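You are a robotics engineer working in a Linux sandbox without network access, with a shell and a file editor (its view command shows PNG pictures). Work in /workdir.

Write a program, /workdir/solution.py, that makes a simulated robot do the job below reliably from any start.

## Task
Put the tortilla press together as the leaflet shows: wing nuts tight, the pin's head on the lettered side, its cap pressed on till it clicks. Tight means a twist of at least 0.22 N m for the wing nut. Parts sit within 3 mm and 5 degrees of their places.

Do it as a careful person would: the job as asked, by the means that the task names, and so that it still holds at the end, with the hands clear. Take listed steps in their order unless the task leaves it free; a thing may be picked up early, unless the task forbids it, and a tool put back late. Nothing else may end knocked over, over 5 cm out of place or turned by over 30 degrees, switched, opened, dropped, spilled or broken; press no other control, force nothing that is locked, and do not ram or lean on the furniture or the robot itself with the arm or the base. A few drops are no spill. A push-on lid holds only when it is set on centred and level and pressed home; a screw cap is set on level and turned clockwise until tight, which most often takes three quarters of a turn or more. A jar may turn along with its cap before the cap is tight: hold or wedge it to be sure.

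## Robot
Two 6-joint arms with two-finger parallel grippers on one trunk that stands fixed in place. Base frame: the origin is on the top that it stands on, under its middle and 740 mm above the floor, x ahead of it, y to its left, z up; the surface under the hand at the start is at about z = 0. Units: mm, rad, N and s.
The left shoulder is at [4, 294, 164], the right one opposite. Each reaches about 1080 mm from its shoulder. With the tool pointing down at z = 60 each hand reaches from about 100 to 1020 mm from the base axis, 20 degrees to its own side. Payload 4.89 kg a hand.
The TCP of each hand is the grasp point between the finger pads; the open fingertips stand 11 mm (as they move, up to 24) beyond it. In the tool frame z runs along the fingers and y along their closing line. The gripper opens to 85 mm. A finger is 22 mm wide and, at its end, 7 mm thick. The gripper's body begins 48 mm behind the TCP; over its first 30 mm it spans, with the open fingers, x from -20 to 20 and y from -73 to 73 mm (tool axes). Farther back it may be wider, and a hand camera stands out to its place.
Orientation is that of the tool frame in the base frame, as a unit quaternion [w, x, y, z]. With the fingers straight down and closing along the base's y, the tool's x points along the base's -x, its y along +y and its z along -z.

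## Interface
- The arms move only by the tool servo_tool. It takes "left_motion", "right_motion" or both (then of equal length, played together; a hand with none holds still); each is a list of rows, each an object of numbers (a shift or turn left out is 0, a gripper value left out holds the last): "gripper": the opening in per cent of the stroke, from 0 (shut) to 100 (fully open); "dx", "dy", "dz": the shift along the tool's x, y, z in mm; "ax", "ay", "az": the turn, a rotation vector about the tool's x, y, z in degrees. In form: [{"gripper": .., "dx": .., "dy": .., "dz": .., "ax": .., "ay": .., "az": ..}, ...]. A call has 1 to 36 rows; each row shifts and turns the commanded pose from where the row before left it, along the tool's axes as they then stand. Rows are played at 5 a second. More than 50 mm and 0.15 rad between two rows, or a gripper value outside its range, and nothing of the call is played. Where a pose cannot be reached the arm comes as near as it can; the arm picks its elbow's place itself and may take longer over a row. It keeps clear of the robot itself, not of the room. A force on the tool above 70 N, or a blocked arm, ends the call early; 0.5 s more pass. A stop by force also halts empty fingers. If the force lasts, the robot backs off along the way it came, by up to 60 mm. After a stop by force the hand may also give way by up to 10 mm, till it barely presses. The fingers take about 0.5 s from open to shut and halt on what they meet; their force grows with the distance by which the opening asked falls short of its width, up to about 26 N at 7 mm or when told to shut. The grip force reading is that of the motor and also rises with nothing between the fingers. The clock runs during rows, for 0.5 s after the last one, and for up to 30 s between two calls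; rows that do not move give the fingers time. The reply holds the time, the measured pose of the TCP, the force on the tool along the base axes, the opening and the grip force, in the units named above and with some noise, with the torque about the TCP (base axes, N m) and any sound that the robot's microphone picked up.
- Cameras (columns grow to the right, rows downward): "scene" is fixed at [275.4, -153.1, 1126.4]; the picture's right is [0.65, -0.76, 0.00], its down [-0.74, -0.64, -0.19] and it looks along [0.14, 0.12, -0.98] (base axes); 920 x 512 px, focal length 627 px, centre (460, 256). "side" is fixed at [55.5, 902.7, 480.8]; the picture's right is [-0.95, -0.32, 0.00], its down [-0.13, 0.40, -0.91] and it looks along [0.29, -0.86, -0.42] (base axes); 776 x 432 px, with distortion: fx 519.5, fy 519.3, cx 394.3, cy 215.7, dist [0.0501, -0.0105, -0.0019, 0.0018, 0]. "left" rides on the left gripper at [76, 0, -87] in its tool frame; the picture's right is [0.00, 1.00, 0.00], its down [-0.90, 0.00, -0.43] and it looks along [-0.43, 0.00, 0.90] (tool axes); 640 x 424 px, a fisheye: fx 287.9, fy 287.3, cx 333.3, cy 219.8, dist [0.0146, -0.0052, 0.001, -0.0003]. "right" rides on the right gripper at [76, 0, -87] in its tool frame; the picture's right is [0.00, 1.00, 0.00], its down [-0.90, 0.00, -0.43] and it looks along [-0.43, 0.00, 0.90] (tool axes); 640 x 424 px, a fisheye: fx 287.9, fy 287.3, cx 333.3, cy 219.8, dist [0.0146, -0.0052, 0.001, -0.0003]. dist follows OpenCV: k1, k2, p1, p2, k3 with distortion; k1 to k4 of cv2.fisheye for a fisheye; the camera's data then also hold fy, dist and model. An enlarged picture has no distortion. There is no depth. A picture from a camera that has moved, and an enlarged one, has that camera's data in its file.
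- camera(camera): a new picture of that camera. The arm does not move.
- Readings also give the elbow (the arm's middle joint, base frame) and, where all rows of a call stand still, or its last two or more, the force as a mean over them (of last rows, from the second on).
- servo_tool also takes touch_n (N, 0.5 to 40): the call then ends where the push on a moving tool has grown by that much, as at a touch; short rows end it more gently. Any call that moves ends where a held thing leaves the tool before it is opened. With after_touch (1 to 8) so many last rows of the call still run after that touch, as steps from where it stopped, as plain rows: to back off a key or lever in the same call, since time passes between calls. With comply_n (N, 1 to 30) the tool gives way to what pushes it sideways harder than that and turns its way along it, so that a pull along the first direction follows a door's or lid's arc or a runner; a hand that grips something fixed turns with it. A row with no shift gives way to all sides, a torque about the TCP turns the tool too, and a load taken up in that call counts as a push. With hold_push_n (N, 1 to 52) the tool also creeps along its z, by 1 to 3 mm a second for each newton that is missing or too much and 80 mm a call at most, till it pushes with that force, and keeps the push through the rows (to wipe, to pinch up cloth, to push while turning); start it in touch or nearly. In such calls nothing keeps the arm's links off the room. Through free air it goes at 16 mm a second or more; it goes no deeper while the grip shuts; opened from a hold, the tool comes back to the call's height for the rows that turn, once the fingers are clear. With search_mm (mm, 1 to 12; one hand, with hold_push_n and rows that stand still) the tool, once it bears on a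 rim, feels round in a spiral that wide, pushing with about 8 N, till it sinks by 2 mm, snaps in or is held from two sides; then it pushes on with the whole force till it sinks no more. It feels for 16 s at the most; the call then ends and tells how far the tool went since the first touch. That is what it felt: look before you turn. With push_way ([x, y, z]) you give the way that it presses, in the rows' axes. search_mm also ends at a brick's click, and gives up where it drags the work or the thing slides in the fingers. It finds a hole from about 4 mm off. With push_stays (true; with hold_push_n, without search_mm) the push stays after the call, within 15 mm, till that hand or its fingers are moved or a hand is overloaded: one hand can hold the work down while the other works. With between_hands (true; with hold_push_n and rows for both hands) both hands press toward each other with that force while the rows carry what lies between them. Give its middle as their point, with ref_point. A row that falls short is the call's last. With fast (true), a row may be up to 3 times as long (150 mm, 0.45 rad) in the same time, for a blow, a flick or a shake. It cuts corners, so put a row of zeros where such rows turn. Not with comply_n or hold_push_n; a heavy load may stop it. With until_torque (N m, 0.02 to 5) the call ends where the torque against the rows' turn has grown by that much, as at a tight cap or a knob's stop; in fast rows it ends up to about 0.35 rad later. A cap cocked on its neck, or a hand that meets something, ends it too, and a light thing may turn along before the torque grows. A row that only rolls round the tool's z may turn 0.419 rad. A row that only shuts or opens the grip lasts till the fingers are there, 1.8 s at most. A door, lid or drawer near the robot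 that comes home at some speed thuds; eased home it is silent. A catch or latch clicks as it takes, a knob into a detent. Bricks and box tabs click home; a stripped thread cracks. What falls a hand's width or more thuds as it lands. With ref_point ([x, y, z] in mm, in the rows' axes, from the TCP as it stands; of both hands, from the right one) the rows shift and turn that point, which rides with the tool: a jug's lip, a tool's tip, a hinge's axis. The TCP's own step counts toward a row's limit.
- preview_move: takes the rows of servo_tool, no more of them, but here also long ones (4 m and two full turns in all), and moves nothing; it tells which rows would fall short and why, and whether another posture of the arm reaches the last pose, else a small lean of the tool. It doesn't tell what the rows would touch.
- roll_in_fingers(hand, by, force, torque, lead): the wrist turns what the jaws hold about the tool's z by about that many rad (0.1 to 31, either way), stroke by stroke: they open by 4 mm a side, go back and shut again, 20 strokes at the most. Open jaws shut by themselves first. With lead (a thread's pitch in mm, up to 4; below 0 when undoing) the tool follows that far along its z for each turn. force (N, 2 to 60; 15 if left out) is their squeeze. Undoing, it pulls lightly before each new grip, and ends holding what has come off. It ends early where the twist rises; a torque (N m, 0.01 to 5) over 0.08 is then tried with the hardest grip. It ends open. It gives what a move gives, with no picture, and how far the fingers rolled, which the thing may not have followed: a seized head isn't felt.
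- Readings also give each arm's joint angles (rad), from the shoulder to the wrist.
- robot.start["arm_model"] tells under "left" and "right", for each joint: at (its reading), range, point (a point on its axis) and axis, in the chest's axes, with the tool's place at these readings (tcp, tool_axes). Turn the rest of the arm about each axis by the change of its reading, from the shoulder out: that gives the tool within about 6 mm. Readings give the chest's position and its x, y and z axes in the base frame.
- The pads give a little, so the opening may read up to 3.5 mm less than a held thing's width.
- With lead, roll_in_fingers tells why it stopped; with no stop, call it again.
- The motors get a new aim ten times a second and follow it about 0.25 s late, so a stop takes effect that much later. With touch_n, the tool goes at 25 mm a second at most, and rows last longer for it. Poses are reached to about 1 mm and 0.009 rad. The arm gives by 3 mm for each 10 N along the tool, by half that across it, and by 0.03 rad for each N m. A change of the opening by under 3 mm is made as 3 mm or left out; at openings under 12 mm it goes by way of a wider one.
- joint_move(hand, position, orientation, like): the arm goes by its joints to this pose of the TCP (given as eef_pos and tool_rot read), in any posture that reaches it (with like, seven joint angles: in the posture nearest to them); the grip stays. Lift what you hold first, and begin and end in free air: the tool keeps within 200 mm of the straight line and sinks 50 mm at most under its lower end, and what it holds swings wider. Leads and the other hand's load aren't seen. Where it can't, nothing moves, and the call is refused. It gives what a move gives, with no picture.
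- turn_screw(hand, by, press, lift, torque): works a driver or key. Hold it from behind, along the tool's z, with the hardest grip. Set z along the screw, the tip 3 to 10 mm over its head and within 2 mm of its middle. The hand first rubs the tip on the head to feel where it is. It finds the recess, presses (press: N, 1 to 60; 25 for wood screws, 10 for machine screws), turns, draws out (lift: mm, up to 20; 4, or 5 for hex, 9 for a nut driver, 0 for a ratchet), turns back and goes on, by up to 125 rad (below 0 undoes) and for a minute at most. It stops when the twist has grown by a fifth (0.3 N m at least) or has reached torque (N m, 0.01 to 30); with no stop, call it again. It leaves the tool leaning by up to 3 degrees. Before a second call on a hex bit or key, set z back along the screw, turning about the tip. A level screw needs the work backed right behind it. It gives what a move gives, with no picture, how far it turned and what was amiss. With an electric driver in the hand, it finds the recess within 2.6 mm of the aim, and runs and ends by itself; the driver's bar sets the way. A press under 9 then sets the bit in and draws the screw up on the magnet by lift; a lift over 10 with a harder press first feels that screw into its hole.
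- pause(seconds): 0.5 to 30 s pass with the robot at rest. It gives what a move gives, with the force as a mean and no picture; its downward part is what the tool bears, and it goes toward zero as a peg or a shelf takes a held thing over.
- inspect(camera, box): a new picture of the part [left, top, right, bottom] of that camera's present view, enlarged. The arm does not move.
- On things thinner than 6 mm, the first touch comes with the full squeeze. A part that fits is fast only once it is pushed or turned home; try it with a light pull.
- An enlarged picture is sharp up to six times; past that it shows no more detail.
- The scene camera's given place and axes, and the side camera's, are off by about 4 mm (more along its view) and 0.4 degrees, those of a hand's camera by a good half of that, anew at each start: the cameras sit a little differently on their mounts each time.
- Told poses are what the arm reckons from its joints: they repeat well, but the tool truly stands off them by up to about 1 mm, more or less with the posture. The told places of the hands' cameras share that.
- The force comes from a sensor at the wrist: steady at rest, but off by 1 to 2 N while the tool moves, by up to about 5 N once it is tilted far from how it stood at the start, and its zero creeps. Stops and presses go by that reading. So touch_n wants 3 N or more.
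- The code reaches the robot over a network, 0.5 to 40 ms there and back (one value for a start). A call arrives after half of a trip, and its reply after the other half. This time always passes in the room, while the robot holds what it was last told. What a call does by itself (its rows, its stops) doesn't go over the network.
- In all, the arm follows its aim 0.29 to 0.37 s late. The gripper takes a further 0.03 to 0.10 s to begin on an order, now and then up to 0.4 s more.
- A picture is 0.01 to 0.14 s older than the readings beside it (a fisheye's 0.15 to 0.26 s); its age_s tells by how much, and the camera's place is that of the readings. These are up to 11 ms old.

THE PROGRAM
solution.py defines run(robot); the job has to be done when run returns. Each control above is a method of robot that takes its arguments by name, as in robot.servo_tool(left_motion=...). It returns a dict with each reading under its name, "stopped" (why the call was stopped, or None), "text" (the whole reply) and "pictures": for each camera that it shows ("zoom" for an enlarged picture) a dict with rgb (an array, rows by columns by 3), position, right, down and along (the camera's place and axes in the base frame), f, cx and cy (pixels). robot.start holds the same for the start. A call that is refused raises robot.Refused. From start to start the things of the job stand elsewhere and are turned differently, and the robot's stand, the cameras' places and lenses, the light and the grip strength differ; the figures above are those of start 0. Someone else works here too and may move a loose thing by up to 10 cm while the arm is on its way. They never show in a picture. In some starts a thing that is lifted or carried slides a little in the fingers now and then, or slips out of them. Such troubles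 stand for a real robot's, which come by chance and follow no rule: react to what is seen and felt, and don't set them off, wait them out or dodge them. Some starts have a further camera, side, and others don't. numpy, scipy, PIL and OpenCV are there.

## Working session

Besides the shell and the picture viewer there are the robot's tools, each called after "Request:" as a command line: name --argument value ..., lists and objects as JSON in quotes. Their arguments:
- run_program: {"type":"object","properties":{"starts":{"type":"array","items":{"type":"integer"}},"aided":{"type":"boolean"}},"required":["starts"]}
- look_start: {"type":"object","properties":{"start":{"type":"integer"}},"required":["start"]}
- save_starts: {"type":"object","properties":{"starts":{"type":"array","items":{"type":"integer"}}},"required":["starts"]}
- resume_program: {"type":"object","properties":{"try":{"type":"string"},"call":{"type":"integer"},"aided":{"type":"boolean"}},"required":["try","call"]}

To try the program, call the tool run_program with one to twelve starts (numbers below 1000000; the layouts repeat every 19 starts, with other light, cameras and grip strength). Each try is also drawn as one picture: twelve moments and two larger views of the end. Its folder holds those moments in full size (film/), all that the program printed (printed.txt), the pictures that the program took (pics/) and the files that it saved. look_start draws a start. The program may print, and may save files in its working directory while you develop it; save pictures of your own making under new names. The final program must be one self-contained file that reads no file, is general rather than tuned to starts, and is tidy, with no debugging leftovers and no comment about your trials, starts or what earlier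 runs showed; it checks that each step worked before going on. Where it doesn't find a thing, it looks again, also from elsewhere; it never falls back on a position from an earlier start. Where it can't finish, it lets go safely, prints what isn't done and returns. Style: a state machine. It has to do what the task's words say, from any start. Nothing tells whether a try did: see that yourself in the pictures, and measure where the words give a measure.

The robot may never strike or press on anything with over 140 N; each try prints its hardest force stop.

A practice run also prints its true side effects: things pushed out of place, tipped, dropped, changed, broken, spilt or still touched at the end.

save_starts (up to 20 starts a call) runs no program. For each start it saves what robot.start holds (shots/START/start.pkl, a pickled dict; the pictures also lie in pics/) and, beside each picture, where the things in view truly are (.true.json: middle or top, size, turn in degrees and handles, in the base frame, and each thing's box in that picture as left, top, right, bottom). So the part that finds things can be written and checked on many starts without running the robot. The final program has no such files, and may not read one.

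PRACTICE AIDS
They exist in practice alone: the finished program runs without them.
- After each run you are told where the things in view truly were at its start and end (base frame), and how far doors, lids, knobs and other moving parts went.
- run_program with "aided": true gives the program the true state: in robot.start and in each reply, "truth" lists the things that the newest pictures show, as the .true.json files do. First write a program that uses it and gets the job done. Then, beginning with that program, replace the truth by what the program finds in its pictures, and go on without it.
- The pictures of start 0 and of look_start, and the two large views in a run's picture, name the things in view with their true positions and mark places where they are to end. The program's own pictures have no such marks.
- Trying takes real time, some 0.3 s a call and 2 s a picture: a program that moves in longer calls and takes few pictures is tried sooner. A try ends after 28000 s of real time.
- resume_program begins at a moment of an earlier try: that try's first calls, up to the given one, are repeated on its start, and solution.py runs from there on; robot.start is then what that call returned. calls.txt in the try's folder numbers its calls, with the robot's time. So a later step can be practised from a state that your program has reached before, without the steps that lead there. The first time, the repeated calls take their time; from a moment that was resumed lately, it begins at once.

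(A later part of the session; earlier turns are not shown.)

```bash
cd /workdir; cat src/c_vision.py src/d_kin.py src/e_room.py
```

```text
# ---------------------------------------------------------------- fitting shapes to pictures

DIRECTIONS = 8


def tones(rgb, blur):
    """Logarithmic brightness, redness and yellowness."""
    level = np.log(cv2.GaussianBlur(rgb.astype(np.float32), (0, 0), blur) + 12)
    return np.dstack([level.mean(2), 1.5 * (level[..., 0] - level[..., 1]), level[..., 1] - level[..., 2]])


def edge_maps(image, window=11):
    """Contrast of the crisp edges across each direction, and the level of the grain."""
    gx, gy = cv2.Sobel(image, -1, 1, 0, scale=1 / 8), cv2.Sobel(image, -1, 0, 1, scale=1 / 8)
    xx, xy, yy = (gx * gx).sum(2), (gx * gy).sum(2), (gy * gy).sum(2)
    maps = []
    for t in np.arange(DIRECTIONS) * np.pi / DIRECTIONS:
        across = float(np.cos(t) ** 2) * xx + float(np.sin(2 * t)) * xy + float(np.sin(t) ** 2) * yy
        sharp = np.sqrt(np.maximum(0, across - 1.5 * (xx + yy - across)))
        maps.append(cv2.morphologyEx(sharp, cv2.MORPH_TOPHAT, np.ones((window, window), np.uint8)))
    return np.array(maps), float(np.sqrt(np.median(xx + yy)))


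def direction_bins(normals):
    return np.round(np.arctan2(normals[:, 1], normals[:, 0]) * DIRECTIONS / np.pi).astype(int) % DIRECTIONS


def fisheye_pixels(lens, points):
    """Where points, given in the camera's frame, lie in its wide picture."""
    slant = np.arctan2(np.linalg.norm(points[..., :2], axis=-1, keepdims=True), points[..., 2:])
    bent = slant * (1 + sum(k * slant ** (2 * n + 2) for n, k in enumerate(lens["dist"])))
    return unit(points[..., :2]) * bent * (lens["f"], lens["fy"]) + (lens["cx"], lens["cy"])


class View:
    """An enlarged picture with its camera's pose and what may stand in the way.

    The blockers are (thing or None, shape, pose) as they stood then, the fingers first.
    """

    def __init__(self, picture, pose, blockers, capsules):
        self.rgb, self.pose, self.blockers, self.capsules = picture["rgb"], pose, blockers, capsules
        self.focal = picture["f"]
        self.centre = np.array([picture["cx"], picture["cy"]]) - 0.5
        self.size = np.array(self.rgb.shape[1::-1])

    @cached_property
    def tones(self):
        return tones(self.rgb, 1.2)

    @cached_property
    def edges(self):
        return edge_maps(self.tones)

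    @cached_property
    def robot_mask(self):
        """Where the robot's own links and fingers stand in the picture."""
        _, fingers, tool = self.blockers[0]
        mask = self.silhouette(fingers.solids, tool, 2)
        for *middle, radius in beads(self.capsules):
            depth = carry(inverse(self.pose), middle)[2]
            if depth > 2 * radius:
                slant = np.linalg.norm(middle - self.pose[:3, 3]) / depth
                cv2.circle(mask, self.project(middle).astype(int), int((radius + 22) * slant * self.scale(middle)), 1, -1)
        return mask

    def silhouette(self, solids, pose, grow=0.0):
        """Where the solids, grown by so many mm, stand in the picture."""
        mask = np.zeros(self.size[::-1], np.uint8)
        for solid in solids:
            corners = carry(pose, solid.corners)
            if carry(inverse(self.pose), corners)[:, 2].min() > 15:
                hull = cv2.convexHull(np.round(self.project(corners)).astype(np.int32))
                cv2.fillConvexPoly(mask, hull, 1)
                cv2.polylines(mask, [hull], True, 1, 1 + round(2 * grow * self.scale(corners.mean(0))))
        return mask

    def contains(self, pixels):
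        return ((pixels > 3) & (pixels < self.size - 4)).all(-1)

    def colours(self, points, thing=None):
        """The tones at those of the points that are in sight."""
        pixels = np.round(self.project(points)).astype(int)
        seen = self.contains(pixels) & ~self.covered(points, thing)
        return self.tones[pixels[seen, 1], pixels[seen, 0]]

    def strength(self, contrast):
        grain = self.edges[1]
        return np.clip((contrast - 0.8 * grain) / (0.004 + 1.5 * grain), 0, 1)

    def project(self, points):
        local = carry(inverse(self.pose), points)
        return local[..., :2] / np.maximum(local[..., 2:], 1e-3) * self.focal + self.centre

    def scale(self, point):
        """Pixels to a mm at this point."""
        return self.focal / max(carry(inverse(self.pose), point)[2], 20.0)

    def mind(self, things):
        """Take the things as blockers, a little low so that none hides what lies on it."""
        self.blockers[1:] = [(thing, thing.shape, moved(thing.pose, -2 * Z)) for thing in things]

    def covered(self, points, thing):
        """Which of the points are hidden by anything but this thing."""
        hidden = np.zeros(len(points), bool)
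        for owner, shape, pose in self.blockers:
            if owner is None or owner is not thing:
                back = inverse(pose)
                hidden |= shape.hides(carry(back, points), carry(back, self.pose[:3, 3]), 0.5)
        return hidden

    def outline(self, shape, pose, thing=None, blocked=True):
        """The shape's edge points in sight: index, pixel and direction across the edge."""
        index = shape.outline(carry(inverse(pose), self.pose[:3, 3]))
        points = carry(pose, shape.points[index])
        pixels = self.project(points)
        along = self.project(points + 0.1 * shape.tangents[index] @ pose[:3, :3].T) - pixels
        keep = self.contains(pixels) & (np.linalg.norm(along, axis=1) > 0.03 * self.scale(carry(pose, shape.centre)))
        if blocked:
            keep[keep] = ~self.covered(points[keep], thing)
        return index[keep], pixels[keep], unit(along[keep])[:, ::-1] * (1, -1)

    def nearest_edges(self, pixels, normals, reach):
        """Offset (px) to the likeliest edge across each point, and its strength."""
        steps = np.arange(-reach - 1, reach + 2)
        stack = self.edges[0].reshape(-1, self.size[0])
        rows = direction_bins(normals)[:, None] * self.size[1]
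        profile = 0
        for aside in (-2, 0, 2):
            spots = (pixels + aside * normals[:, ::-1] * (1, -1))[:, None] + steps[:, None] * normals[:, None]
            spots = np.clip(spots, 0, self.size - 1.01)
            profile = profile + cv2.remap(stack, spots[..., 0].astype(np.float32),
                                          (spots[..., 1] + rows).astype(np.float32), cv2.INTER_LINEAR) / 3
        before, middle, after = profile[:, :-2], profile[:, 1:-1], profile[:, 2:]
        peaks = np.where((middle >= after) & (middle > before), middle, 0)
        merit = (self.strength(peaks) + 0.3 * peaks / (peaks + 0.03)) * np.exp(-(steps[1:-1] / reach) ** 2)
        pick = np.arange(len(pixels)), merit.argmax(1)
        curve = np.minimum(before[pick] - 2 * middle[pick] + after[pick], -1e-9)
        offset = steps[1:-1][pick[1]] + np.clip(0.5 * (before[pick] - after[pick]) / curve, -0.5, 0.5)
        return offset, self.strength(peaks[pick])


def refine(sights, pose, pivot, spread, reaches=(2.5, 1.5, 1.0, 0.6), thing=None, prior=None):
    """Move the pose till the edges of each (shape, view) lie on those of the picture.

    The spread says how far, in mm and degrees about the pivot's axes, it may stray from the prior.
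    """
    prior = pose if prior is None else prior
    stiffness = 1 / np.r_[spread[:3], np.radians(spread[3:])] ** 2
    back = inverse(pivot)
    for reach in reaches:
        slopes, misses, trust = [], [], []
        for shape, view in sights:
            index, pixels, normals = view.outline(shape, pose, thing)
            if len(index) < 4:
                continue
            points = carry(back @ pose, shape.points[index])
            scale = view.scale(carry(pivot, points.mean(0)))
            offset, strength = view.nearest_edges(pixels, normals, max(3, round(reach * scale)))
            moves = [np.tile(axis, (len(points), 1)) for axis in (X, Y, Z)]
            moves += [np.cross(axis, points) for axis in (X, Y, Z)]
            slopes.append(np.column_stack(
                [np.sum((view.project(carry(pivot, points + 1e-3 * move)) - pixels) * normals, 1) for move in moves])
                / (1e-3 * scale))
            misses.append(offset / scale)
            weights = shape.weights[index]
            trust.append(strength * weights * 1500 / max(weights.sum(), 60))
        if not slopes:
            break
        slopes, misses, trust = np.vstack(slopes), np.concatenate(misses), np.concatenate(trust)
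        strayed = untwist(back @ pose @ inverse(prior) @ pivot)
        step = np.zeros(6)
        for width in reach * np.array([1, 0.7, 0.5, 0.4, 0.35, 0.35]):
            weighted = slopes.T * trust / (1 + ((slopes @ step - misses) / width) ** 2) ** 2
            step = np.linalg.solve(weighted @ slopes + np.diag(stiffness), weighted @ misses - stiffness * strayed)
        pose = pivot @ twist(step) @ back @ pose
    return pose


def support(shape, pose, views, thing=None, slack=0.35):
    """The share of the shape's edges in sight that the pictures bear out."""
    found, total = 0.0, 5.0
    for view in views:
        index, pixels, normals = view.outline(shape, pose, thing)
        if len(index):
            width = max(1.3, slack * view.scale(carry(pose, shape.points[index].mean(0))))
            offset, strength = view.nearest_edges(pixels, normals, int(1.5 * width + 2))
            found += shape.weights[index] @ (strength * np.exp(-(offset / width) ** 4))
            total += shape.weights[index].sum()
    return found / total


def slide(shape, poses, views, reach, thing=None, grid=0.8):
    """Shift each pose, all about the same middle, to where it matches best; best ones first."""
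    middle = carry(poses[0], shape.centre)
    offsets = np.stack(np.meshgrid(*[np.arange(-round(r / grid / k), round(r / grid / k) + 1) * grid * k
                                     for r, k in zip(reach, (1, 1, 2))]), -1).reshape(-1, 3)
    tables = []
    for view in views:
        zoom = min(1.0, 1 / (grid * view.scale(middle)))
        cells = np.round((view.project(middle + offsets) - view.project(middle)) * zoom).astype(int)
        border = int(np.abs(cells).max()) + 1
        kernel = np.ones((2 * round(0.7 / zoom) + 1,) * 2, np.uint8)
        maps = [cv2.resize(cv2.dilate(view.strength(cv2.blur(m, (3, 3))), kernel), None, fx=zoom, fy=zoom,
                           interpolation=cv2.INTER_AREA) for m in view.edges[0]]
        maps = np.pad([cv2.GaussianBlur(m, (0, 0), 0.7) for m in maps], ((0, 0), (border,) * 2, (border,) * 2))
        windows = np.lib.stride_tricks.sliding_window_view(maps, (2 * border + 1,) * 2, (1, 2))
        tables.append((view, zoom, cells + border, windows))
    ranked = []
    for pose in poses:
        found, total = np.zeros(len(offsets)), 5.0
        for view, zoom, cells, windows in tables:
            index, pixels, normals = view.outline(shape, pose, thing, blocked=len(poses) == 1)
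            some = slice(None, None, len(index) // 150 + 1)
            x, y = np.minimum((pixels[some] + 0.5) * zoom, np.array(windows.shape[2:0:-1]) - 1).astype(int).T
            weights = shape.weights[index[some]].astype(np.float32) * some.step
            table = np.tensordot(weights, windows[direction_bins(normals[some]), y, x], 1)
            found += table[cells[:, 1], cells[:, 0]]
            total += weights.sum()
        best = found.argmax()
        ranked.append((found[best] / total, moved(pose, offsets[best])))
    return [pose for _, pose in sorted(ranked, key=lambda entry: -entry[0])]


# ---------------------------------------------------------------- arm model

class Linkage:
    """Joint angles and tool poses of one arm, in the elbow-up posture that it starts in."""

    def __init__(self, model, chest):
        points = np.array(model["point"]) + chest
        axes = np.array(model["axis"])
        self.foot = points[0]
        self.sense = np.sign(axes[0, 2])
        self.limits = np.delete(model["range"], 2, 0)
        self.shoulder_offset = (points[1] - self.foot) @ axes[1]
        self.wrist_offset = (points[6] - self.foot) @ axes[1]
        self.upper, self.fore = (np.linalg.norm(np.cross(points[b] - points[a], axes[1]))
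                                 for a, b in ((1, 3), (3, 4)))
        self.wrist = (points[6] - points[5]) @ axes[5] * -self.sense
        self.tool = (points[5] - chest - model["tcp"]) @ -np.array(model["tool_axes"][2])

    def chain(self, joints):
        """Sideways axis, elbow, end of the forearm, wrist and tool pose."""
        swing, lift, bend, pitch, lean, roll = joints
        ahead = np.array([np.cos(swing), self.sense * np.sin(swing), 0])
        side = np.cross(Z, ahead)
        elbow = self.foot + self.upper * (np.sin(lift) * ahead + np.cos(lift) * Z)
        end = elbow + self.fore * (np.sin(lift + bend) * ahead + np.cos(lift + bend) * Z)
        slope = lift + bend - pitch
        link = np.cos(slope) * ahead - np.sin(slope) * Z
        across = np.cross(link, side)
        tool_z = self.sense * np.cos(lean) * side - np.sin(lean) * across
        spin = self.sense * roll
        tool_x = -np.cos(spin) * link + np.sin(spin) * np.cross(link, tool_z)
        wrist = end + self.wrist_offset * side + self.wrist * link
        axes = np.column_stack([tool_x, np.cross(tool_z, tool_x), tool_z])
        return side, elbow, end, wrist, frame(wrist + self.tool * tool_z, axes)

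    def solve(self, pose):
        """Joint angles for a tool pose, or None where it is out of reach."""
        tool_x, tool_z = pose[:3, 0], pose[:3, 2]
        wrist = pose[:3, 3] - self.tool * tool_z - self.foot
        radius = np.hypot(*wrist[:2])
        if radius < abs(self.wrist_offset) + 25:
            return None
        swing = np.arctan2(wrist[1], wrist[0]) - np.arcsin(self.wrist_offset / radius)
        ahead = np.array([np.cos(swing), np.sin(swing), 0])
        side = np.array([-ahead[1], ahead[0], 0])
        link = unit(np.cross(tool_z, side))
        end = wrist - self.wrist * link
        out, up = end @ ahead, end[2]
        cosine = (out ** 2 + up ** 2 - self.upper ** 2 - self.fore ** 2) / (2 * self.upper * self.fore)
        if not -0.915 < cosine < 0.97 or abs(tool_z @ side) > 0.94:
            return None
        bend = np.arccos(cosine)
        lift = np.arctan2(out, up) - np.arctan2(self.fore * np.sin(bend), self.upper + self.fore * cosine)
        pitch = lift + bend - np.arctan2(-link[2], link @ ahead)
        spin = np.arctan2(tool_x @ np.cross(link, tool_z), -tool_x @ link)
        joints = np.array([self.sense * swing, lift, bend, pitch,
                           np.arccos(self.sense * tool_z @ side), self.sense * spin])
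        inside = (joints > self.limits[:, 0] + 0.04) & (joints < self.limits[:, 1] - 0.04)
        return joints if inside.all() else None

    def capsules(self, joints):
        """The links from the foot to the flange, as rows of two end points and a radius."""
        side, elbow, end, wrist, tool = self.chain(joints)
        inward = side * np.sign(self.shoulder_offset)
        knee = end + self.wrist_offset * side
        links = [(self.foot * (1, 1, 0), self.foot, 68), (self.foot, self.foot + 150 * inward, 64),
                 (self.foot + 138 * inward, elbow + 138 * inward, 52), (elbow + 150 * inward, elbow + 12 * inward, 62),
                 (elbow + 7 * inward, end + 7 * inward, 46), (end, knee, 46),
                 (knee + 0.15 * (knee - wrist), wrist, 44), (wrist - 15 * tool[:3, 2], wrist + 110 * tool[:3, 2], 42)]
        return np.array([np.r_[a, b, radius] for a, b, radius in links]), tool


def beads(capsules):
    """Balls that fill the capsules: rows of a middle and a radius."""
    share = np.linspace(0, 1, 8)[:, None, None]
    middles = capsules[:, :3] + share * (capsules[:, 3:6] - capsules[:, :3])
    return np.column_stack([middles.reshape(-1, 3), np.tile(capsules[:, 6], len(share))])


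def separation(balls, capsules):
    """The least distance between any ball and any capsule."""
    start, line = capsules[:, :3], capsules[:, 3:6] - capsules[:, :3]
    offsets = balls[:, None, :3] - start
    share = np.clip(np.sum(offsets * line, 2) / np.sum(line * line, 1), 0, 1)
    return float((np.linalg.norm(offsets - share[..., None] * line, axis=2) - balls[:, 3:] - capsules[:, 6]).min())


# ---------------------------------------------------------------- the room

TABLE_WIDTH = 1200.0
MAST = np.array([[0, 0, 20, 0, 0, 60, 75], [0, 0, 60, -20, 0, 1000, 20]], float)


class Trouble(Exception):
    """A step did not go as it should."""


class Mishap(Trouble):
    """A thing has been moved or has slipped, through no fault of the plan."""


class Thing:
    """Something on the table, with its pose as last seen or carried."""

    def __init__(self, kind, pose):
        self.kind, self.shape, self.pose, self.examined = kind, SHAPES[kind], pose, False
        self.berth = 12.0 if kind == "leaflet" else 0.0

    @property
    def middle(self):
        return carry(self.pose, self.shape.centre)

    def distance(self, balls):
        return self.shape.distance(carry(inverse(self.pose), balls[:, :3]), balls[:, 3] + self.berth / 2)


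class Room:
    """The table with its things, and the walls ahead and to the right with their shelf and sill."""

    def __init__(self):
        self.things = []
        self.front, self.right = np.inf, -np.inf

    def all(self, kind):
        return [thing for thing in self.things if thing.kind == kind]

    def first(self, kind):
        return next(iter(self.all(kind)), None)

    def wall_distance(self, balls):
        x, y, z, radius = balls.T
        shelf = np.maximum(self.front - 235 - x, 770 - z)
        sill = np.max([y - self.right - 60, x - self.front + 600, 320 - z], 0)
        return float((np.min([self.front - x, y - self.right, shelf, sill], 0) - radius).min())

    def thing_distance(self, balls, ignore=()):
        return min([float((balls[:, 2] - balls[:, 3]).min())]
                   + [thing.distance(balls) for thing in self.things if thing not in ignore])

    def hand_distance(self, tool, width, ignore=()):
        """The least gap between the hand, finely modelled, and the table or a thing on it."""
        fingers, points = jaws(round(width))
        world = carry(tool, points)
        least = float(world[:, 2].min())
        for thing in self.things:
            if thing not in ignore and np.linalg.norm(thing.middle - tool[:3, 3]) < thing.shape.radius + 170:
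                near = thing.shape.distance(carry(inverse(thing.pose), world), thing.berth)
                if near < 12:
                    near = min(near, fingers.distance(carry(inverse(tool) @ thing.pose, thing.shape.skin)))
                least = min(least, near)
        return least

    def hides(self, points, eye, skip=None):
        """Whether a tall thing stands between the eye and any of the points."""
        return any(thing.shape.hides(carry(inverse(thing.pose), points), carry(inverse(thing.pose), eye), 0).any()
                   for thing in self.things if thing is not skip and thing.kind in ("base", "plate", "lever", "leaflet"))

    def height(self, point, ignore=()):
        """The top of whatever flat thing lies under the point."""
        tops = [0.0]
        for thing in self.things:
            if thing.kind in FLATS and thing not in ignore:
                top = thing.pose[2, 3] + FLATS[thing.kind]
                if thing.shape.solids[0].depth(carry(inverse(thing.pose), [point[0], point[1], top - 4])) < 0:
                    tops.append(top)
        return max(tops)
```

```bash
cd /workdir; cat src/f_arm.py src/g_eyes.py
```

```text
# ---------------------------------------------------------------- moving an arm

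DOWN = turn(Y, 180)
ROW_LIMIT = 36
FREE_STRIDE, NEAR_STRIDE, ROW_TURN = 46.0, 14.0, 8.2
THING_MARGIN, WALL_MARGIN, OWN_MARGIN, PARTNER_MARGIN = 14.0, 4.0, 21.0, 25.0


def upright(position, yaw=0.0, pitch=0.0):
    """A tool pose with the fingers down; at yaw 0 the camera is on the robot's side."""
    return frame(position, (turn(Z, yaw) @ DOWN @ turn(Y, pitch))[:3, :3])


def between(start, end, stride=NEAR_STRIDE, swing=ROW_TURN):
    """Evenly spaced poses along the straight way from start, up to and with the end."""
    distance, degrees = gap(start, end)
    count = max(1, int(np.ceil(max(distance / stride, degrees / swing))))
    step = untwist(inverse(start) @ end)
    return [start @ twist(step * (k + 1) / count) for k in range(count)]


def rows_through(start, poses):
    rows = []
    for pose in poses:
        step = untwist(inverse(start) @ pose)
        rows.append(dict(zip(("dx", "dy", "dz", "ax", "ay", "az"), np.r_[step[:3], np.degrees(step[3:])].tolist())))
        start = pose
    return rows


def effort(one, two):
    """Roughly the seconds that the way between two sets of joint angles takes."""
    return float(np.linalg.norm((np.asarray(one) - two) * (2.6, 2.2, 1.8, 1.4, 1.4, 1.3)))


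def carry_balls(pose, balls):
    return np.column_stack([carry(pose, balls[:, :3]), balls[:, 3]])


class Arm:
    """One arm: its readings, what it holds, and moves that keep clear of the room."""

    def __init__(self, robot, name, room):
        self.robot, self.name, self.room = robot, name, room
        self.linkage = Linkage(robot.start["arm_model"][name], np.array(robot.start["chest position"]))
        self.partner, self.load, self.hold, self.held_width = None, None, None, 0.0
        self.mount, self.idle_force = CAMERA_MOUNT, np.zeros(3)
        self.note(robot.start)

    def note(self, reply):
        w, x, y, z = reply[f"{self.name}_tool_rot"]
        self.pose = frame(reply[f"{self.name}_eef_pos"], Rotation.from_quat([x, y, z, w]).as_matrix())
        self.joints = np.delete(reply[f"{self.name}_joint angles"], 2)
        self.width = float(np.clip(reply[f"{self.name}_width"], 0, STROKE))
        self.force = np.array(reply.get(f"{self.name}_mean force", reply[f"{self.name}_wrist_force"]))
        self.torque = np.array(reply[f"{self.name}_wrist_torque"])
        if self.load:
            self.load.pose = self.pose @ self.hold

    def tare(self):
        """Keep what the wrist reads while the hand touches nothing."""
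        self.idle_force = self.force

    # The room that a posture leaves

    def hand(self, tool, width=None):
        """Balls round the hand and what it holds."""
        balls = hand_balls(round(self.width if width is None else width))
        if self.load:
            balls = np.vstack([balls, carry_balls(self.hold, self.load.shape.balls)])
        return carry_balls(tool, balls)

    def body(self, joints=None):
        """Capsules round the whole arm."""
        capsules, tool = self.linkage.capsules(self.joints if joints is None else joints)
        hand = self.hand(tool)
        return np.vstack([capsules, np.column_stack([hand[:, :3], hand[:, :3] + 0.01, hand[:, 3]])])

    def clearance(self, postures, others=None, with_hand=True, width=None):
        """The least room, beyond the margins, at these joint angles. Others are the partner's capsules."""
        others = np.vstack([MAST, self.partner.body() if others is None else others])
        links, hands, own = [], [], np.inf
        for joints in postures:
            capsules, tool = self.linkage.capsules(joints)
            hand = self.hand(tool, width)
            own = min(own, separation(np.vstack([beads(capsules[5:]), hand]), capsules[:3]),
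                      separation(hand, capsules[4:6]) + 12)
            links.append(beads(capsules[2:]))
            hands.append(hand)
        whole = np.vstack(links + hands)
        return min(own - OWN_MARGIN, separation(whole, others) - PARTNER_MARGIN,
                   self.room.wall_distance(whole) - WALL_MARGIN,
                   self.room.thing_distance(whole if with_hand else np.vstack(links), [self.load]) - THING_MARGIN)

    def reaches(self, pose, others=None, with_hand=True, width=None):
        """The joint angles for a pose that leaves room enough, else None."""
        joints = self.linkage.solve(pose)
        if joints is not None and self.clearance([joints], others, with_hand, width) >= 0:
            return joints
        return None

    def overhead(self, pose, others=None, width=None):
        """The lowest pose straight over this one from which the arm may swing freely."""
        return next((above for above in (moved(pose, rise * Z) for rise in range(0, 241, 20))
                     if self.reaches(above, others, width=width) is not None), None)

    # Finding a way

    def postures_between(self, start, end, fineness):
        count = max(1, int(np.ceil(effort(start, end) * fineness)))
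        return [start + (end - start) * (k + 1) / count for k in range(count)]

    def waypoints(self, ends):
        """Postures to try on a way: over its ends, beside them, then all over the room."""
        for offset in [rise * Z for rise in (70, 150, 260)] + [(*aside, 10) for aside in circle(110, sides=6)]:
            for joints in ends:
                yield moved(self.linkage.chain(joints)[-1], offset)
        chance = np.random.default_rng(0)
        for _ in range(300):
            yield upright(chance.uniform((230, -450, 170), (560, 450, 460)), chance.uniform(-180, 180))

    def route(self, start, goal):
        """The corners of a short free way through joint space, or None."""
        least = min(0.0, self.clearance([start]) - 1)
        nodes, free = [start, goal], {}
        spare = (joints for joints in map(self.reaches, self.waypoints([start, goal])) if joints is not None)
        for extra in (0, 6, 15, 15, 25):
            nodes += islice(spare, extra)
            costs = np.array([[effort(a, b) + 0.3 for b in nodes] for a in nodes])
            while True:
                for (a, b), clear in free.items():
                    costs[a, b] = costs[b, a] = costs[a, b] * clear
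                before = dijkstra(costs, indices=1, return_predecessors=True)[1]
                if before[0] < 0:
                    break
                way = [0]
                while way[-1] != 1:
                    way.append(before[way[-1]])
                for a, b in zip(way, way[1:]):
                    if (a, b) not in free:
                        steps = self.postures_between(nodes[a], nodes[b], 14)
                        free[a, b] = self.clearance(steps[::-5]) >= least and self.clearance(steps) >= least
                    if not free[a, b]:
                        break
                else:
                    return [nodes[k] for k in way]
        return None

    def sweep(self, corners):
        """Tool poses, a row apart, along a way through joint space."""
        poses = [self.linkage.chain(corners[0])[-1]]
        for start, end in zip(corners, corners[1:]):
            fine = [self.linkage.chain(joints)[-1] for joints in self.postures_between(start, end, 30)]
            for pose, after in zip(fine, fine[1:]):
                distance, degrees = gap(poses[-1], after)
                if distance > FREE_STRIDE or degrees > ROW_TURN:
                    poses.append(pose)
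            poses.append(fine[-1])
        return poses[1:]

    def way_between(self, start, joints, goal):
        """Tool poses that rise out of the clutter, swing over and sink to the goal; None where there is no way."""
        leave, enter = self.overhead(start), self.overhead(goal)
        leave, joints = (start, joints) if leave is None else (leave, self.linkage.solve(leave))
        corners = None if enter is None else self.route(joints, self.linkage.solve(enter))
        if corners is None:
            return None
        poses = between(start, leave, 25) if gap(start, leave)[0] > 1 else []
        poses += self.sweep(corners)[:-1] + [enter]
        return poses + (between(enter, goal, 25) if gap(enter, goal)[0] > 1 else [])

    # Moving

    def call(self, rows, partner_rows=None, **options):
        if partner_rows:
            options[f"{self.partner.name}_motion"] = partner_rows
        reply = self.robot.servo_tool(**{f"{self.name}_motion": rows}, **options)
        for arm in (self, self.partner):
            arm.note(reply)
        if self.load and self.width < min(1.0, self.held_width - 0.8):
            lost, self.load = self.load, None
            self.room.things.remove(lost)
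            raise Mishap(f"the {lost.kind} slipped out of the fingers")
        return reply

    def follow(self, poses):
        """Go through poses that lie a row apart."""
        steps = [step for start, end in zip([self.pose] + poses, poses) for step in between(start, end, 49.5, 8.5)]
        rows = rows_through(self.pose, steps) + [{}] * 3
        for first in range(0, len(rows), ROW_LIMIT):
            reply = self.call(rows[first:first + ROW_LIMIT])
            if reply["stopped"]:
                raise Trouble(f"the {self.name} arm was stopped: {reply['stopped']}")
        if gap(self.pose, poses[-1])[0] > 9:
            raise Trouble(f"the {self.name} arm fell short")

    def glide(self, pose, stride=NEAR_STRIDE):
        self.follow(between(self.pose, pose, stride))

    def feel(self, offset, force, stride=1.5):
        """Shift by the offset, but stop at a touch of this force. Tells whether there was one."""
        rows = rows_through(self.pose, between(self.pose, moved(self.pose, offset), stride)) + [{}]
        return any(self.call(rows[first:first + ROW_LIMIT], touch_n=force)["stopped"]
                   for first in range(0, len(rows), ROW_LIMIT))

    def settle(self, pose, spot, way, tolerance=0.35):
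        """Bring a spot of the tool closely in line with where the pose has it, coming along the way.

        The joints stick on small steps, so each correction backs off first.
        """
        self.glide(pose)
        for _ in range(6):
            miss = carry(pose, spot) - carry(self.pose, spot)
            across = miss - (miss @ way) * way
            if np.linalg.norm(across) < tolerance:
                return
            aim = moved(self.pose, 0.75 * miss)
            aside = moved(aim, -3 * unit(across) - 5 * way)
            self.follow([aside, aside, moved(aim, -4 * way), aim])

    def travel(self, goal):
        poses = self.way_between(self.pose, self.joints, goal)
        if poses is None:
            raise Trouble(f"no free way for the {self.name} arm")
        self.follow(poses)

    def open(self, width=STROKE):
        if abs(width - self.width) > 2.5:
            self.call([{"gripper": 100 * min(width, STROKE) / STROKE}, {}])

    def shut(self):
        self.call([{"gripper": 0}, {}, {}])

    # Taking pictures

    def eye(self, tool=None):
        return (self.pose if tool is None else tool) @ self.mount

    def picture(self, box):
        picture = self.robot.inspect(camera=self.name, box=[int(edge) for edge in box])["pictures"]["zoom"]
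        own, other = (arm.linkage.capsules(arm.joints)[0] for arm in (self, self.partner))
        view = View(picture, self.eye(), [(None, jaws(round(self.width))[0], self.pose)],
                    np.vstack([MAST, own[:4], other]))
        view.mind(self.room.things)
        return view

    def zoom(self, point, size):
        """An enlarged picture of what lies within the size (mm) round the point."""
        lens = self.robot.start["pictures"][self.name]
        sight = carry(inverse(self.eye()), point)
        limits = np.array(lens["rgb"].shape[1::-1])
        half = np.clip(lens["f"] * np.arctan(size / 2 / np.linalg.norm(sight)), 54, 150)
        middle = np.clip(fisheye_pixels(lens, sight), half, limits - half)
        return self.picture(np.r_[middle - half, middle + half])


# ---------------------------------------------------------------- looking

def calibrate(arm):
    """Find how the camera truly sits on the hand, from the finger pads at two openings."""
    sights = []
    for width, spots, size in ((21.25, (0,), 66), (STROKE, (-45, 45), 58)):
        arm.open(width)
        arm.call([{}])
        pads, links = Shape(finger_pads(width), spacing=0.7), Shape(finger_links(width), spacing=9.0)
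        for spot in spots:
            view = arm.zoom(carry(arm.pose, (4, spot, fingertip(width) - 22)), size)
            view.pose, view.blockers = CAMERA_MOUNT, [(None, links, frame())]
            sights.append((pads, view))
    arm.mount = fit_mount(sights)


def fit_mount(sights):
    fits = [refine(sights, shift(*CAMERA_MOUNT[:3, 2] * along), CAMERA_MOUNT, (3, 3, 5, 0.3, 0.3, 0.3),
                   (4, 3, 2, 1, 0.6, 0.4, 0.3), prior=frame()) for along in (0, -4, 4)]
    best = max(fits, key=lambda fit: sum(support(shape, fit, [view], slack=0.15) for shape, view in sights))
    return inverse(best) @ CAMERA_MOUNT


def sighting(point, distance, slant, yaw, pitch=0.0):
    """The tool pose whose camera sees the point so far off and so many degrees from the tool's z."""
    spot = CAMERA_MOUNT[:3, 3] + distance * np.array([-np.sin(np.radians(slant)), 0, np.cos(np.radians(slant))])
    return upright(point, yaw, pitch) @ shift(*-spot)


def viewpoints(arm, point, distance, way, apart, near, thing):
    """Free poses with a clear sight of the point, best first.

    The camera should stand so many degrees apart from the way, and the joints near to those given.
    """
    options, spots = [], point + np.column_stack([circle(5, sides=4), np.full(4, 4)])
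    for far, slant, yaw, pitch in product((1, 1.35), (0, 27), range(-180, 180, 30), (0, 22, -22)):
        pose = sighting(point, far * distance, slant, yaw, pitch)
        joints = arm.linkage.solve(pose)
        if joints is not None:
            astray = abs(angle(arm.eye(pose)[:3, 3] - point, way) - apart)
            options.append((astray / 3 + effort(near, joints) + 6 * far, pose))
    return (pose for _, pose in sorted(options, key=lambda option: option[0])
            if arm.reaches(pose) is not None and not arm.room.hides(spots, arm.eye(pose)[:3, 3], thing))


def look(arm, point, size, way=Z, apart=0.0, near=None, thing=None):
    """A close picture of what lies within the size (mm) round the point."""
    near = arm.joints if near is None else near
    pose = next(viewpoints(arm, point, max(160, 1.1 * size), way, apart, near, thing), None)
    if pose is None:
        raise Trouble(f"the {arm.name} hand has no sight of a thing")
    arm.travel(pose)
    return arm.zoom(point, size)


def look_twice(arm, point, size, near=None, thing=None):
    """Close pictures from above and aslant."""
    first = look(arm, point, size, near=near, thing=thing)
    return [first, look(arm, point, size, first.pose[:3, 3] - point, 30, near, thing)]
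```

```bash
cd /workdir; cat src/h_find.py
```

```text
# ---------------------------------------------------------------- finding the large things

MAP_STEP = 2.0
MAP_X, MAP_Y = np.arange(40, 700, MAP_STEP), np.arange(-700, 660, MAP_STEP)
TEAL = np.array([-0.36, 0.04])
BOARDS = ("plate board", "fittings board")
PAPER = np.array([0.09, 0.09])
# For each: the size and middle of its top face, and the heights at which that may lie.
FACES = {
    "base": ((300, 190), (0, 0, 23), (23,)),
    "plate": ((185, 180), (-117.5, 0, 17), (27, 17)),
    "plate board": ((290, 280), (0, 0, 9), (9,)),
    "fittings board": ((220, 240), (0, 0, 9), (9,)),
    "lever": ((256, 22), (122, 0, 12), (34, 24, 29)),
}


def table_edge(picture, eye, outward, across):
    """How far the wood of the table reaches outward, in a wide picture; None where no edge shows."""
    steps = np.arange(450, 850, 4.0)
    pixels = fisheye_pixels(picture, carry(inverse(eye), steps[:, None, None] * outward + across))
    strip = cv2.remap(tones(picture["rgb"], 0.7), pixels.astype(np.float32) - 0.5, None, cv2.INTER_LINEAR)
    fall = np.convolve(np.percentile(strip[..., 1], 60, axis=1), np.repeat([-0.2, 0.2], 5), "valid")
    return float(steps[fall.argmax() + 4] + 2) if fall.max() > 0.06 else None


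def on_map(view, image, height):
    """An image of this view laid out on the table's map; zero where the view has nothing."""
    pixels = view.project(np.stack(np.broadcast_arrays(MAP_X[:, None], MAP_Y, height), -1))
    return cv2.remap(image.astype(np.float32), pixels.astype(np.float32), None, cv2.INTER_LINEAR)


def open_ground(view, room, through, overhang=-20):
    """Where the view shows the table, or things of the kinds that are looked through."""
    x, y = (MAP_X[0], room.front - 12), (room.right + 20, room.right + TABLE_WIDTH + overhang)
    mask = (view.silhouette([box(x, y, (0, 25))], frame()) > view.robot_mask).astype(np.uint8)
    for thing in room.things:
        margin = 16 if thing.kind == "leaflet" else 3.5
        mask &= 1 - view.silhouette(thing.shape.solids[thing.kind in through:], thing.pose, margin)
    mask[:4], mask[-4:], mask[:, :4], mask[:, -4:] = 0, 0, 0, 0
    return mask


def blend(views, images, masks, height):
    """The mean on the map of the views' images, each where its mask holds."""
    weights = [on_map(view, mask, height)[..., None] > 0.99 for view, mask in zip(views, masks)]
    total = sum(np.atleast_3d(on_map(view, image, height)) * weight
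                for view, image, weight in zip(views, images, weights))
    return (total / np.maximum(sum(weights), 1)).astype(np.float32)


def edge_lean(view, height):
    """For each cell of the map, twice the direction across its edge, as a vector that grows with the contrast."""
    image = on_map(view, view.tones, height)
    gx, gy = cv2.Sobel(image, -1, 0, 1, scale=1 / 8), cv2.Sobel(image, -1, 1, 0, scale=1 / 8)
    xx, xy, yy = (gx * gx).sum(2), (gx * gy).sum(2), (gy * gy).sum(2)
    return np.dstack([xx - yy, 2 * xy]) / (xx + yy + 0.012 ** 2)[..., None]


def rectangles(views, masks, size, height, count):
    """The likeliest places of a level rectangle at this height: (x, y, yaw), best first."""
    weights = [on_map(view, mask, height)[..., None] > 0.99 for view, mask in zip(views, masks)]
    lean = sum(edge_lean(view, height) * weight for view, weight in zip(views, weights)) / np.maximum(sum(weights), 1)
    lean = cv2.GaussianBlur(lean.astype(np.float32), (0, 0), 0.8)
    cells = np.array(lean.shape[:2])
    length, width = (round(edge / MAP_STEP / 2) for edge in size)
    found = []
    for yaw in np.arange(0, 180, 2.0):
        axes = turn(Z, yaw)[:2, :2]
        extent = (np.abs(axes.T) @ cells).astype(int)
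        origin = cells / 2 - axes @ extent / 2
        turned = cv2.warpAffine(lean @ turn(Z, 2 * yaw)[:2, 0].astype(np.float32),
                                np.column_stack([axes[::-1, ::-1], origin[::-1]]), tuple(extent[::-1]),
                                flags=cv2.INTER_LINEAR | cv2.WARP_INVERSE_MAP)
        ends = cv2.blur(np.maximum(turned, 0), (2 * width + 1, 1))
        sides = cv2.blur(np.maximum(-turned, 0), (1, 2 * length + 1))
        score = sum(np.roll(np.sqrt(np.abs(edge)), side * step, axis) for side in SIDES
                    for edge, step, axis in ((ends, length, 0), (sides, width, 1)))
        for _ in range(3):
            best, cell = cv2.minMaxLoc(score)[1::2]
            cv2.circle(score, cell, 5, 0, -1)
            found.append((best, *((origin + axes @ cell[::-1]) * MAP_STEP + (MAP_X[0], MAP_Y[0])), yaw))
    places = []
    for _, x, y, yaw in sorted(found, reverse=True):
        if all(np.hypot(x - a, y - b) > 9 or abs((yaw - c + 90) % 180 - 90) > 5 for a, b, c in places):
            places.append((x, y, yaw))
    return places[:count]


def colour_fit(kind, pose, views):
    """How well the colours suit: the boards are teal up to their edges, the parts are wooden."""
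    size, middle, _ = FACES[kind]

    def shares(grow):
        corners = np.array([(1, 1), (-1, 1), (-1, -1), (1, -1), (1, 1)]) * (np.divide(size, 2) + grow)
        ring = np.vstack([np.linspace(a, b, 15) for a, b in zip(corners, corners[1:])])
        seen = np.vstack([view.colours(carry(pose, lift_outline(ring, 2, 1) + middle)) for view in views])
        return np.sum([seen[:, 1] < -0.1, seen[:, 1] + seen[:, 2] > 0.27], 1) / (len(seen) + 1)

    teal, wooden = shares(-7)
    return teal * (1 - shares(8)[0]) if kind in BOARDS else wooden


def fit_large(kind, pose, views, reaches=(6, 4, 2.5, 1.5), thing=None):
    shape = SHAPES[kind]
    spread = (8, 8, 0.3, 2, 0.3, 4) if kind == "lever" else (8, 8, 0.3, 0.02, 0.02, 4)
    return refine([(shape, view) for view in views], pose, pose @ shift(*shape.centre), spread, reaches, thing)


def show_room(views, room):
    for view in views:
        view.mind(room.things)


def still_there(thing, views, least):
    pose = fit_large(thing.kind, thing.pose, views, thing=thing)
    return gap(pose, thing.pose)[0] < 8 and support(thing.shape, pose, views, thing, 1.5) > least


def allowed(kind, point, ruled_out):
    """Ruled out are pairs of a kind and a point where a close look did not bear it out."""
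    return all(kind != other or np.linalg.norm((point - spot)[:2]) > 20 for other, spot in ruled_out)


def find_flat(kind, views, room, ruled_out):
    """The best pose of a large thing with a flat top, and how well the pictures bear it out."""
    size, middle, heights = FACES[kind]
    show_room(views, room)
    masks = [open_ground(view, room, BOARDS, 40) for view in views]
    fits, loose = [(0.0, frame())], [thing for thing in room.things if thing.kind not in BOARDS]
    for height in heights:
        for x, y, yaw in rectangles(views, masks, size, height, 5):
            if not allowed(kind, np.array([x, y, 0]), ruled_out) or (kind in BOARDS and room.height((x, y), loose)):
                continue
            for flip in range(0, 360, 90 if abs(size[0] - size[1]) <= 10 else 180):
                pose = fit_large(kind, shift(x, y, height) @ turn(Z, yaw + flip) @ shift(*np.negative(middle)), views)
                fits.append((support(SHAPES[kind], pose, views, slack=1.5) * colour_fit(kind, pose, views), pose))
    return max(fits, key=lambda fit: fit[0])


def find_leaflet(views, room):
    """The leaflet's pose from the edge where its paper meets the table, and how well that shows."""
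    show_room(views, room)
    colours = blend(views, [view.tones[..., 1:] for view in views],
                    [open_ground(view, room, BOARDS) for view in views], 3)
    teal = colours[colours[..., 0] < -0.2]
    cast = np.median(teal, 0) - TEAL if len(teal) > 500 else 0
    paper = (np.linalg.norm(colours - cast - PAPER, axis=2) < 0.1) & colours.any(2)
    paper = cv2.morphologyEx(paper.astype(np.uint8), cv2.MORPH_OPEN, np.ones((3, 3), np.uint8))
    count, labels, stats, _ = cv2.connectedComponentsWithStats(
        cv2.morphologyEx(paper, cv2.MORPH_CLOSE, np.ones((7, 7), np.uint8)))
    if count < 2:
        return 0.0, frame()
    cells = np.argwhere(labels == 1 + stats[1:, cv2.CC_STAT_AREA].argmax()) * MAP_STEP + (MAP_X[0], MAP_Y[0])
    fits = []
    for yaw in np.arange(-40, 41, 2.0):
        local = cells @ turn(Z, yaw)[:2, :2]
        foot = np.percentile(local[:, 0], 1)
        along = local[local[:, 0] < foot + 12, 1]
        fits.append((len(along), turn(Z, yaw) @ shift(foot, np.mean(np.percentile(along, (1, 99))))))
    pose = fit_large("leaflet", max(fits, key=lambda fit: fit[0])[1], views, (12, 8, 5, 3, 2))
    return support(SHAPES["leaflet"], pose, views, slack=3), pose


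# ---------------------------------------------------------------- finding the small things

WANTED = {"block": 2, "washer": 2, "nut": 2, "pin": 1, "cap": 1}
HOLDERS = [("washer", (-60, 20, 19)), ("washer", (0, 20, 19)), ("pin", (65, 11, 21))]
# The share of its edges that a close picture of a thing shows at the least.
SURE = {"block": 0.7, "washer": 0.75, "nut": 0.58, "pin": 0.58, "cap": 0.65, "plate": 0.5, "lever": 0.5}
# The ways a thing may lie, as (roll, pitch, step of the yaw, range of the yaw); the usual ones first.
LIES = {
    "block": ([(0, 0, 8, 360), (90, 0, 8, 360), (-90, 0, 8, 360), (180, 0, 8, 360)],
              [(roll, pitch, 8, 360) for roll in (0, 90, -90) for pitch in (15, -15)]
              + [(roll, 0, 8, 360) for roll in (25, -25)] + [(0, 90, 12, 360), (0, -90, 12, 360)]),
    "washer": ([(0, 0, 360, 360)], [(25, 0, 45, 360), (55, 0, 30, 360)]),
    "nut": ([(0, 0, 10, 180), (114, 0, 10, 360)],
            [(roll, pitch, 12, 360) for roll, pitch in ((0, 22), (0, 50), (25, 0), (55, 0), (85, 0), (145, 0),
                                                        (180, 0), (110, 22), (110, -22), (30, 30), (-30, 30))]),
    "pin": ([(90, 0, 3, 360), (96, 0, 3, 360)], [(80, 0, 3, 360), (104, 0, 3, 360), (0, 0, 360, 360)]),
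    "cap": ([(0, 0, 360, 360), (180, 0, 360, 360), (90, 0, 15, 360)], [(35, 0, 30, 360), (65, 0, 20, 360),
                                                                      (115, 0, 20, 360), (145, 0, 30, 360)]),
}


def strange_edges(view, room):
    """The edges in each direction that no known thing accounts for, and where the view can tell."""
    mask = open_ground(view, room, FLATS)
    for thing in room.things:
        if thing.kind in FLATS:
            for corner in carry(thing.pose, thing.shape.solids[0].corners[2::5]):
                cv2.circle(mask, view.project(corner).astype(int), round(7 * view.scale(corner)), 0, -1)
    contrast = view.edges[0] * mask
    return view.strength(contrast) * contrast / (contrast + 0.04), mask


def strange_spots(views, room):
    """The map of places where unaccounted edges cross, as they do all round a small part."""
    crossings, masks = [], []
    for view in views:
        edges, mask = strange_edges(view, room)
        gathered = np.array([cv2.GaussianBlur(image, (0, 0), 6 * view.focal / view.pose[2, 3]) for image in edges])
        crossings.append(np.minimum(gathered, np.roll(gathered, DIRECTIONS // 2, 0)).mean(0))
        masks.append(cv2.dilate(mask, np.ones((17, 17), np.uint8)))
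    return blend(views, crossings, masks, 14)[..., 0]


def fit_small(kind, pose, views, reaches, thing=None, spread=(3, 3, 3, 10, 10, 10)):
    shape = SHAPES[kind]
    return refine([(shape, view) for view in views], pose, frame(carry(pose, shape.centre)), spread, reaches, thing)


def identify(kind, lies, views, point, reach, grid, thing=None, tries=5):
    """Fits of a small thing that lies within reach of the point: (support, pose), best first."""
    shape = SHAPES[kind]
    poses = [moved(turn(Z, yaw) @ turn(Y, pitch) @ turn(X, roll) @ shift(*-shape.centre), point)
             for roll, pitch, step, whole in lies for yaw in range(0, whole, step)]
    fits = [fit_small(kind, pose, views, grid * np.array([2.5, 1.8, 1.2, 0.8]), thing)
            for pose in slide(shape, poses, views, reach, thing, grid)[:tries]]
    return sorted(((support(shape, pose, views, thing, 0.45 * grid), pose) for pose in fits), key=lambda fit: -fit[0])


def redness(kind, pose, views):
    corners = SHAPES[kind].solids[0].corners
    points = carry(pose, (corners + corners.mean(0)) / 2)
    seen = np.vstack([view.colours(points) for view in views])
    return float(np.median(seen[:, 1])) if len(seen) else 0.0


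def name_spot(kinds, views, room, point):
    """The kind of thing that best accounts for the edges at a point: (merit, kind, pose)."""
    views = [view for view in views if view.contains(view.project(point))]
    show_room(views, room)
    strange = [strange_edges(view, room)[0].max(0) * view.silhouette([lathe([(20, -1), (20, 1)])], frame(point))
               for view in views]
    options = []
    for kind in kinds:
        shape = SHAPES[kind]
        share, pose = identify(kind, LIES[kind][0], views, point, (shape.radius, shape.radius, 8), 1.6, tries=3)[0]
        inside = sum(np.sum(edges * view.silhouette(shape.solids, pose, 2.5)) for edges, view in zip(strange, views))
        covered = inside / (1e-6 + sum(np.sum(edges) for edges in strange))
        red = redness(kind, pose, views)
        suits = red > 0.6 if kind == "cap" else 0.15 < red < 1.0 if kind == "block" else red < 0.6
        options.append((share * covered ** 0.5 * (1 if suits else 0.4), kind, pose))
    return max(options, key=lambda option: option[0])


def missing_small(room):
    return [kind for kind, count in WANTED.items() if len(room.all(kind)) < count]


def find_small(views, room, ruled_out):
    """Add the small things that the room lacks: those on their holders, then those that lie about."""
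    def kinds_at(point):
        return [kind for kind in missing_small(room) if allowed(kind, point, ruled_out)]

    board = room.first("fittings board")
    show_room(views, room)
    for kind, holder in HOLDERS if board else ():
        point = carry(board.pose, holder)
        if kind in kinds_at(point) and all(np.linalg.norm(thing.middle - point) > 12 for thing in room.all(kind)):
            share, pose = identify(kind, LIES[kind][0], views, point, (8, 8, 3), 1.6, tries=3)[0]
            if share > 0.75 * SURE[kind]:
                room.things.append(Thing(kind, pose))
    tried = []
    while missing_small(room) and len(tried) < 14:
        spots = strange_spots(views, room)
        for cell in tried:
            cv2.circle(spots, cell, 8, 0, -1)
        tried.append(cv2.minMaxLoc(spots)[3])
        point = np.array([MAP_X[tried[-1][1]], MAP_Y[tried[-1][0]], 0])
        point[2] = room.height(point) + 9
        if kinds_at(point):
            merit, kind, pose = name_spot(kinds_at(point), views, room, point)
            if merit > 0.3:
                room.things.append(Thing(kind, pose))
```

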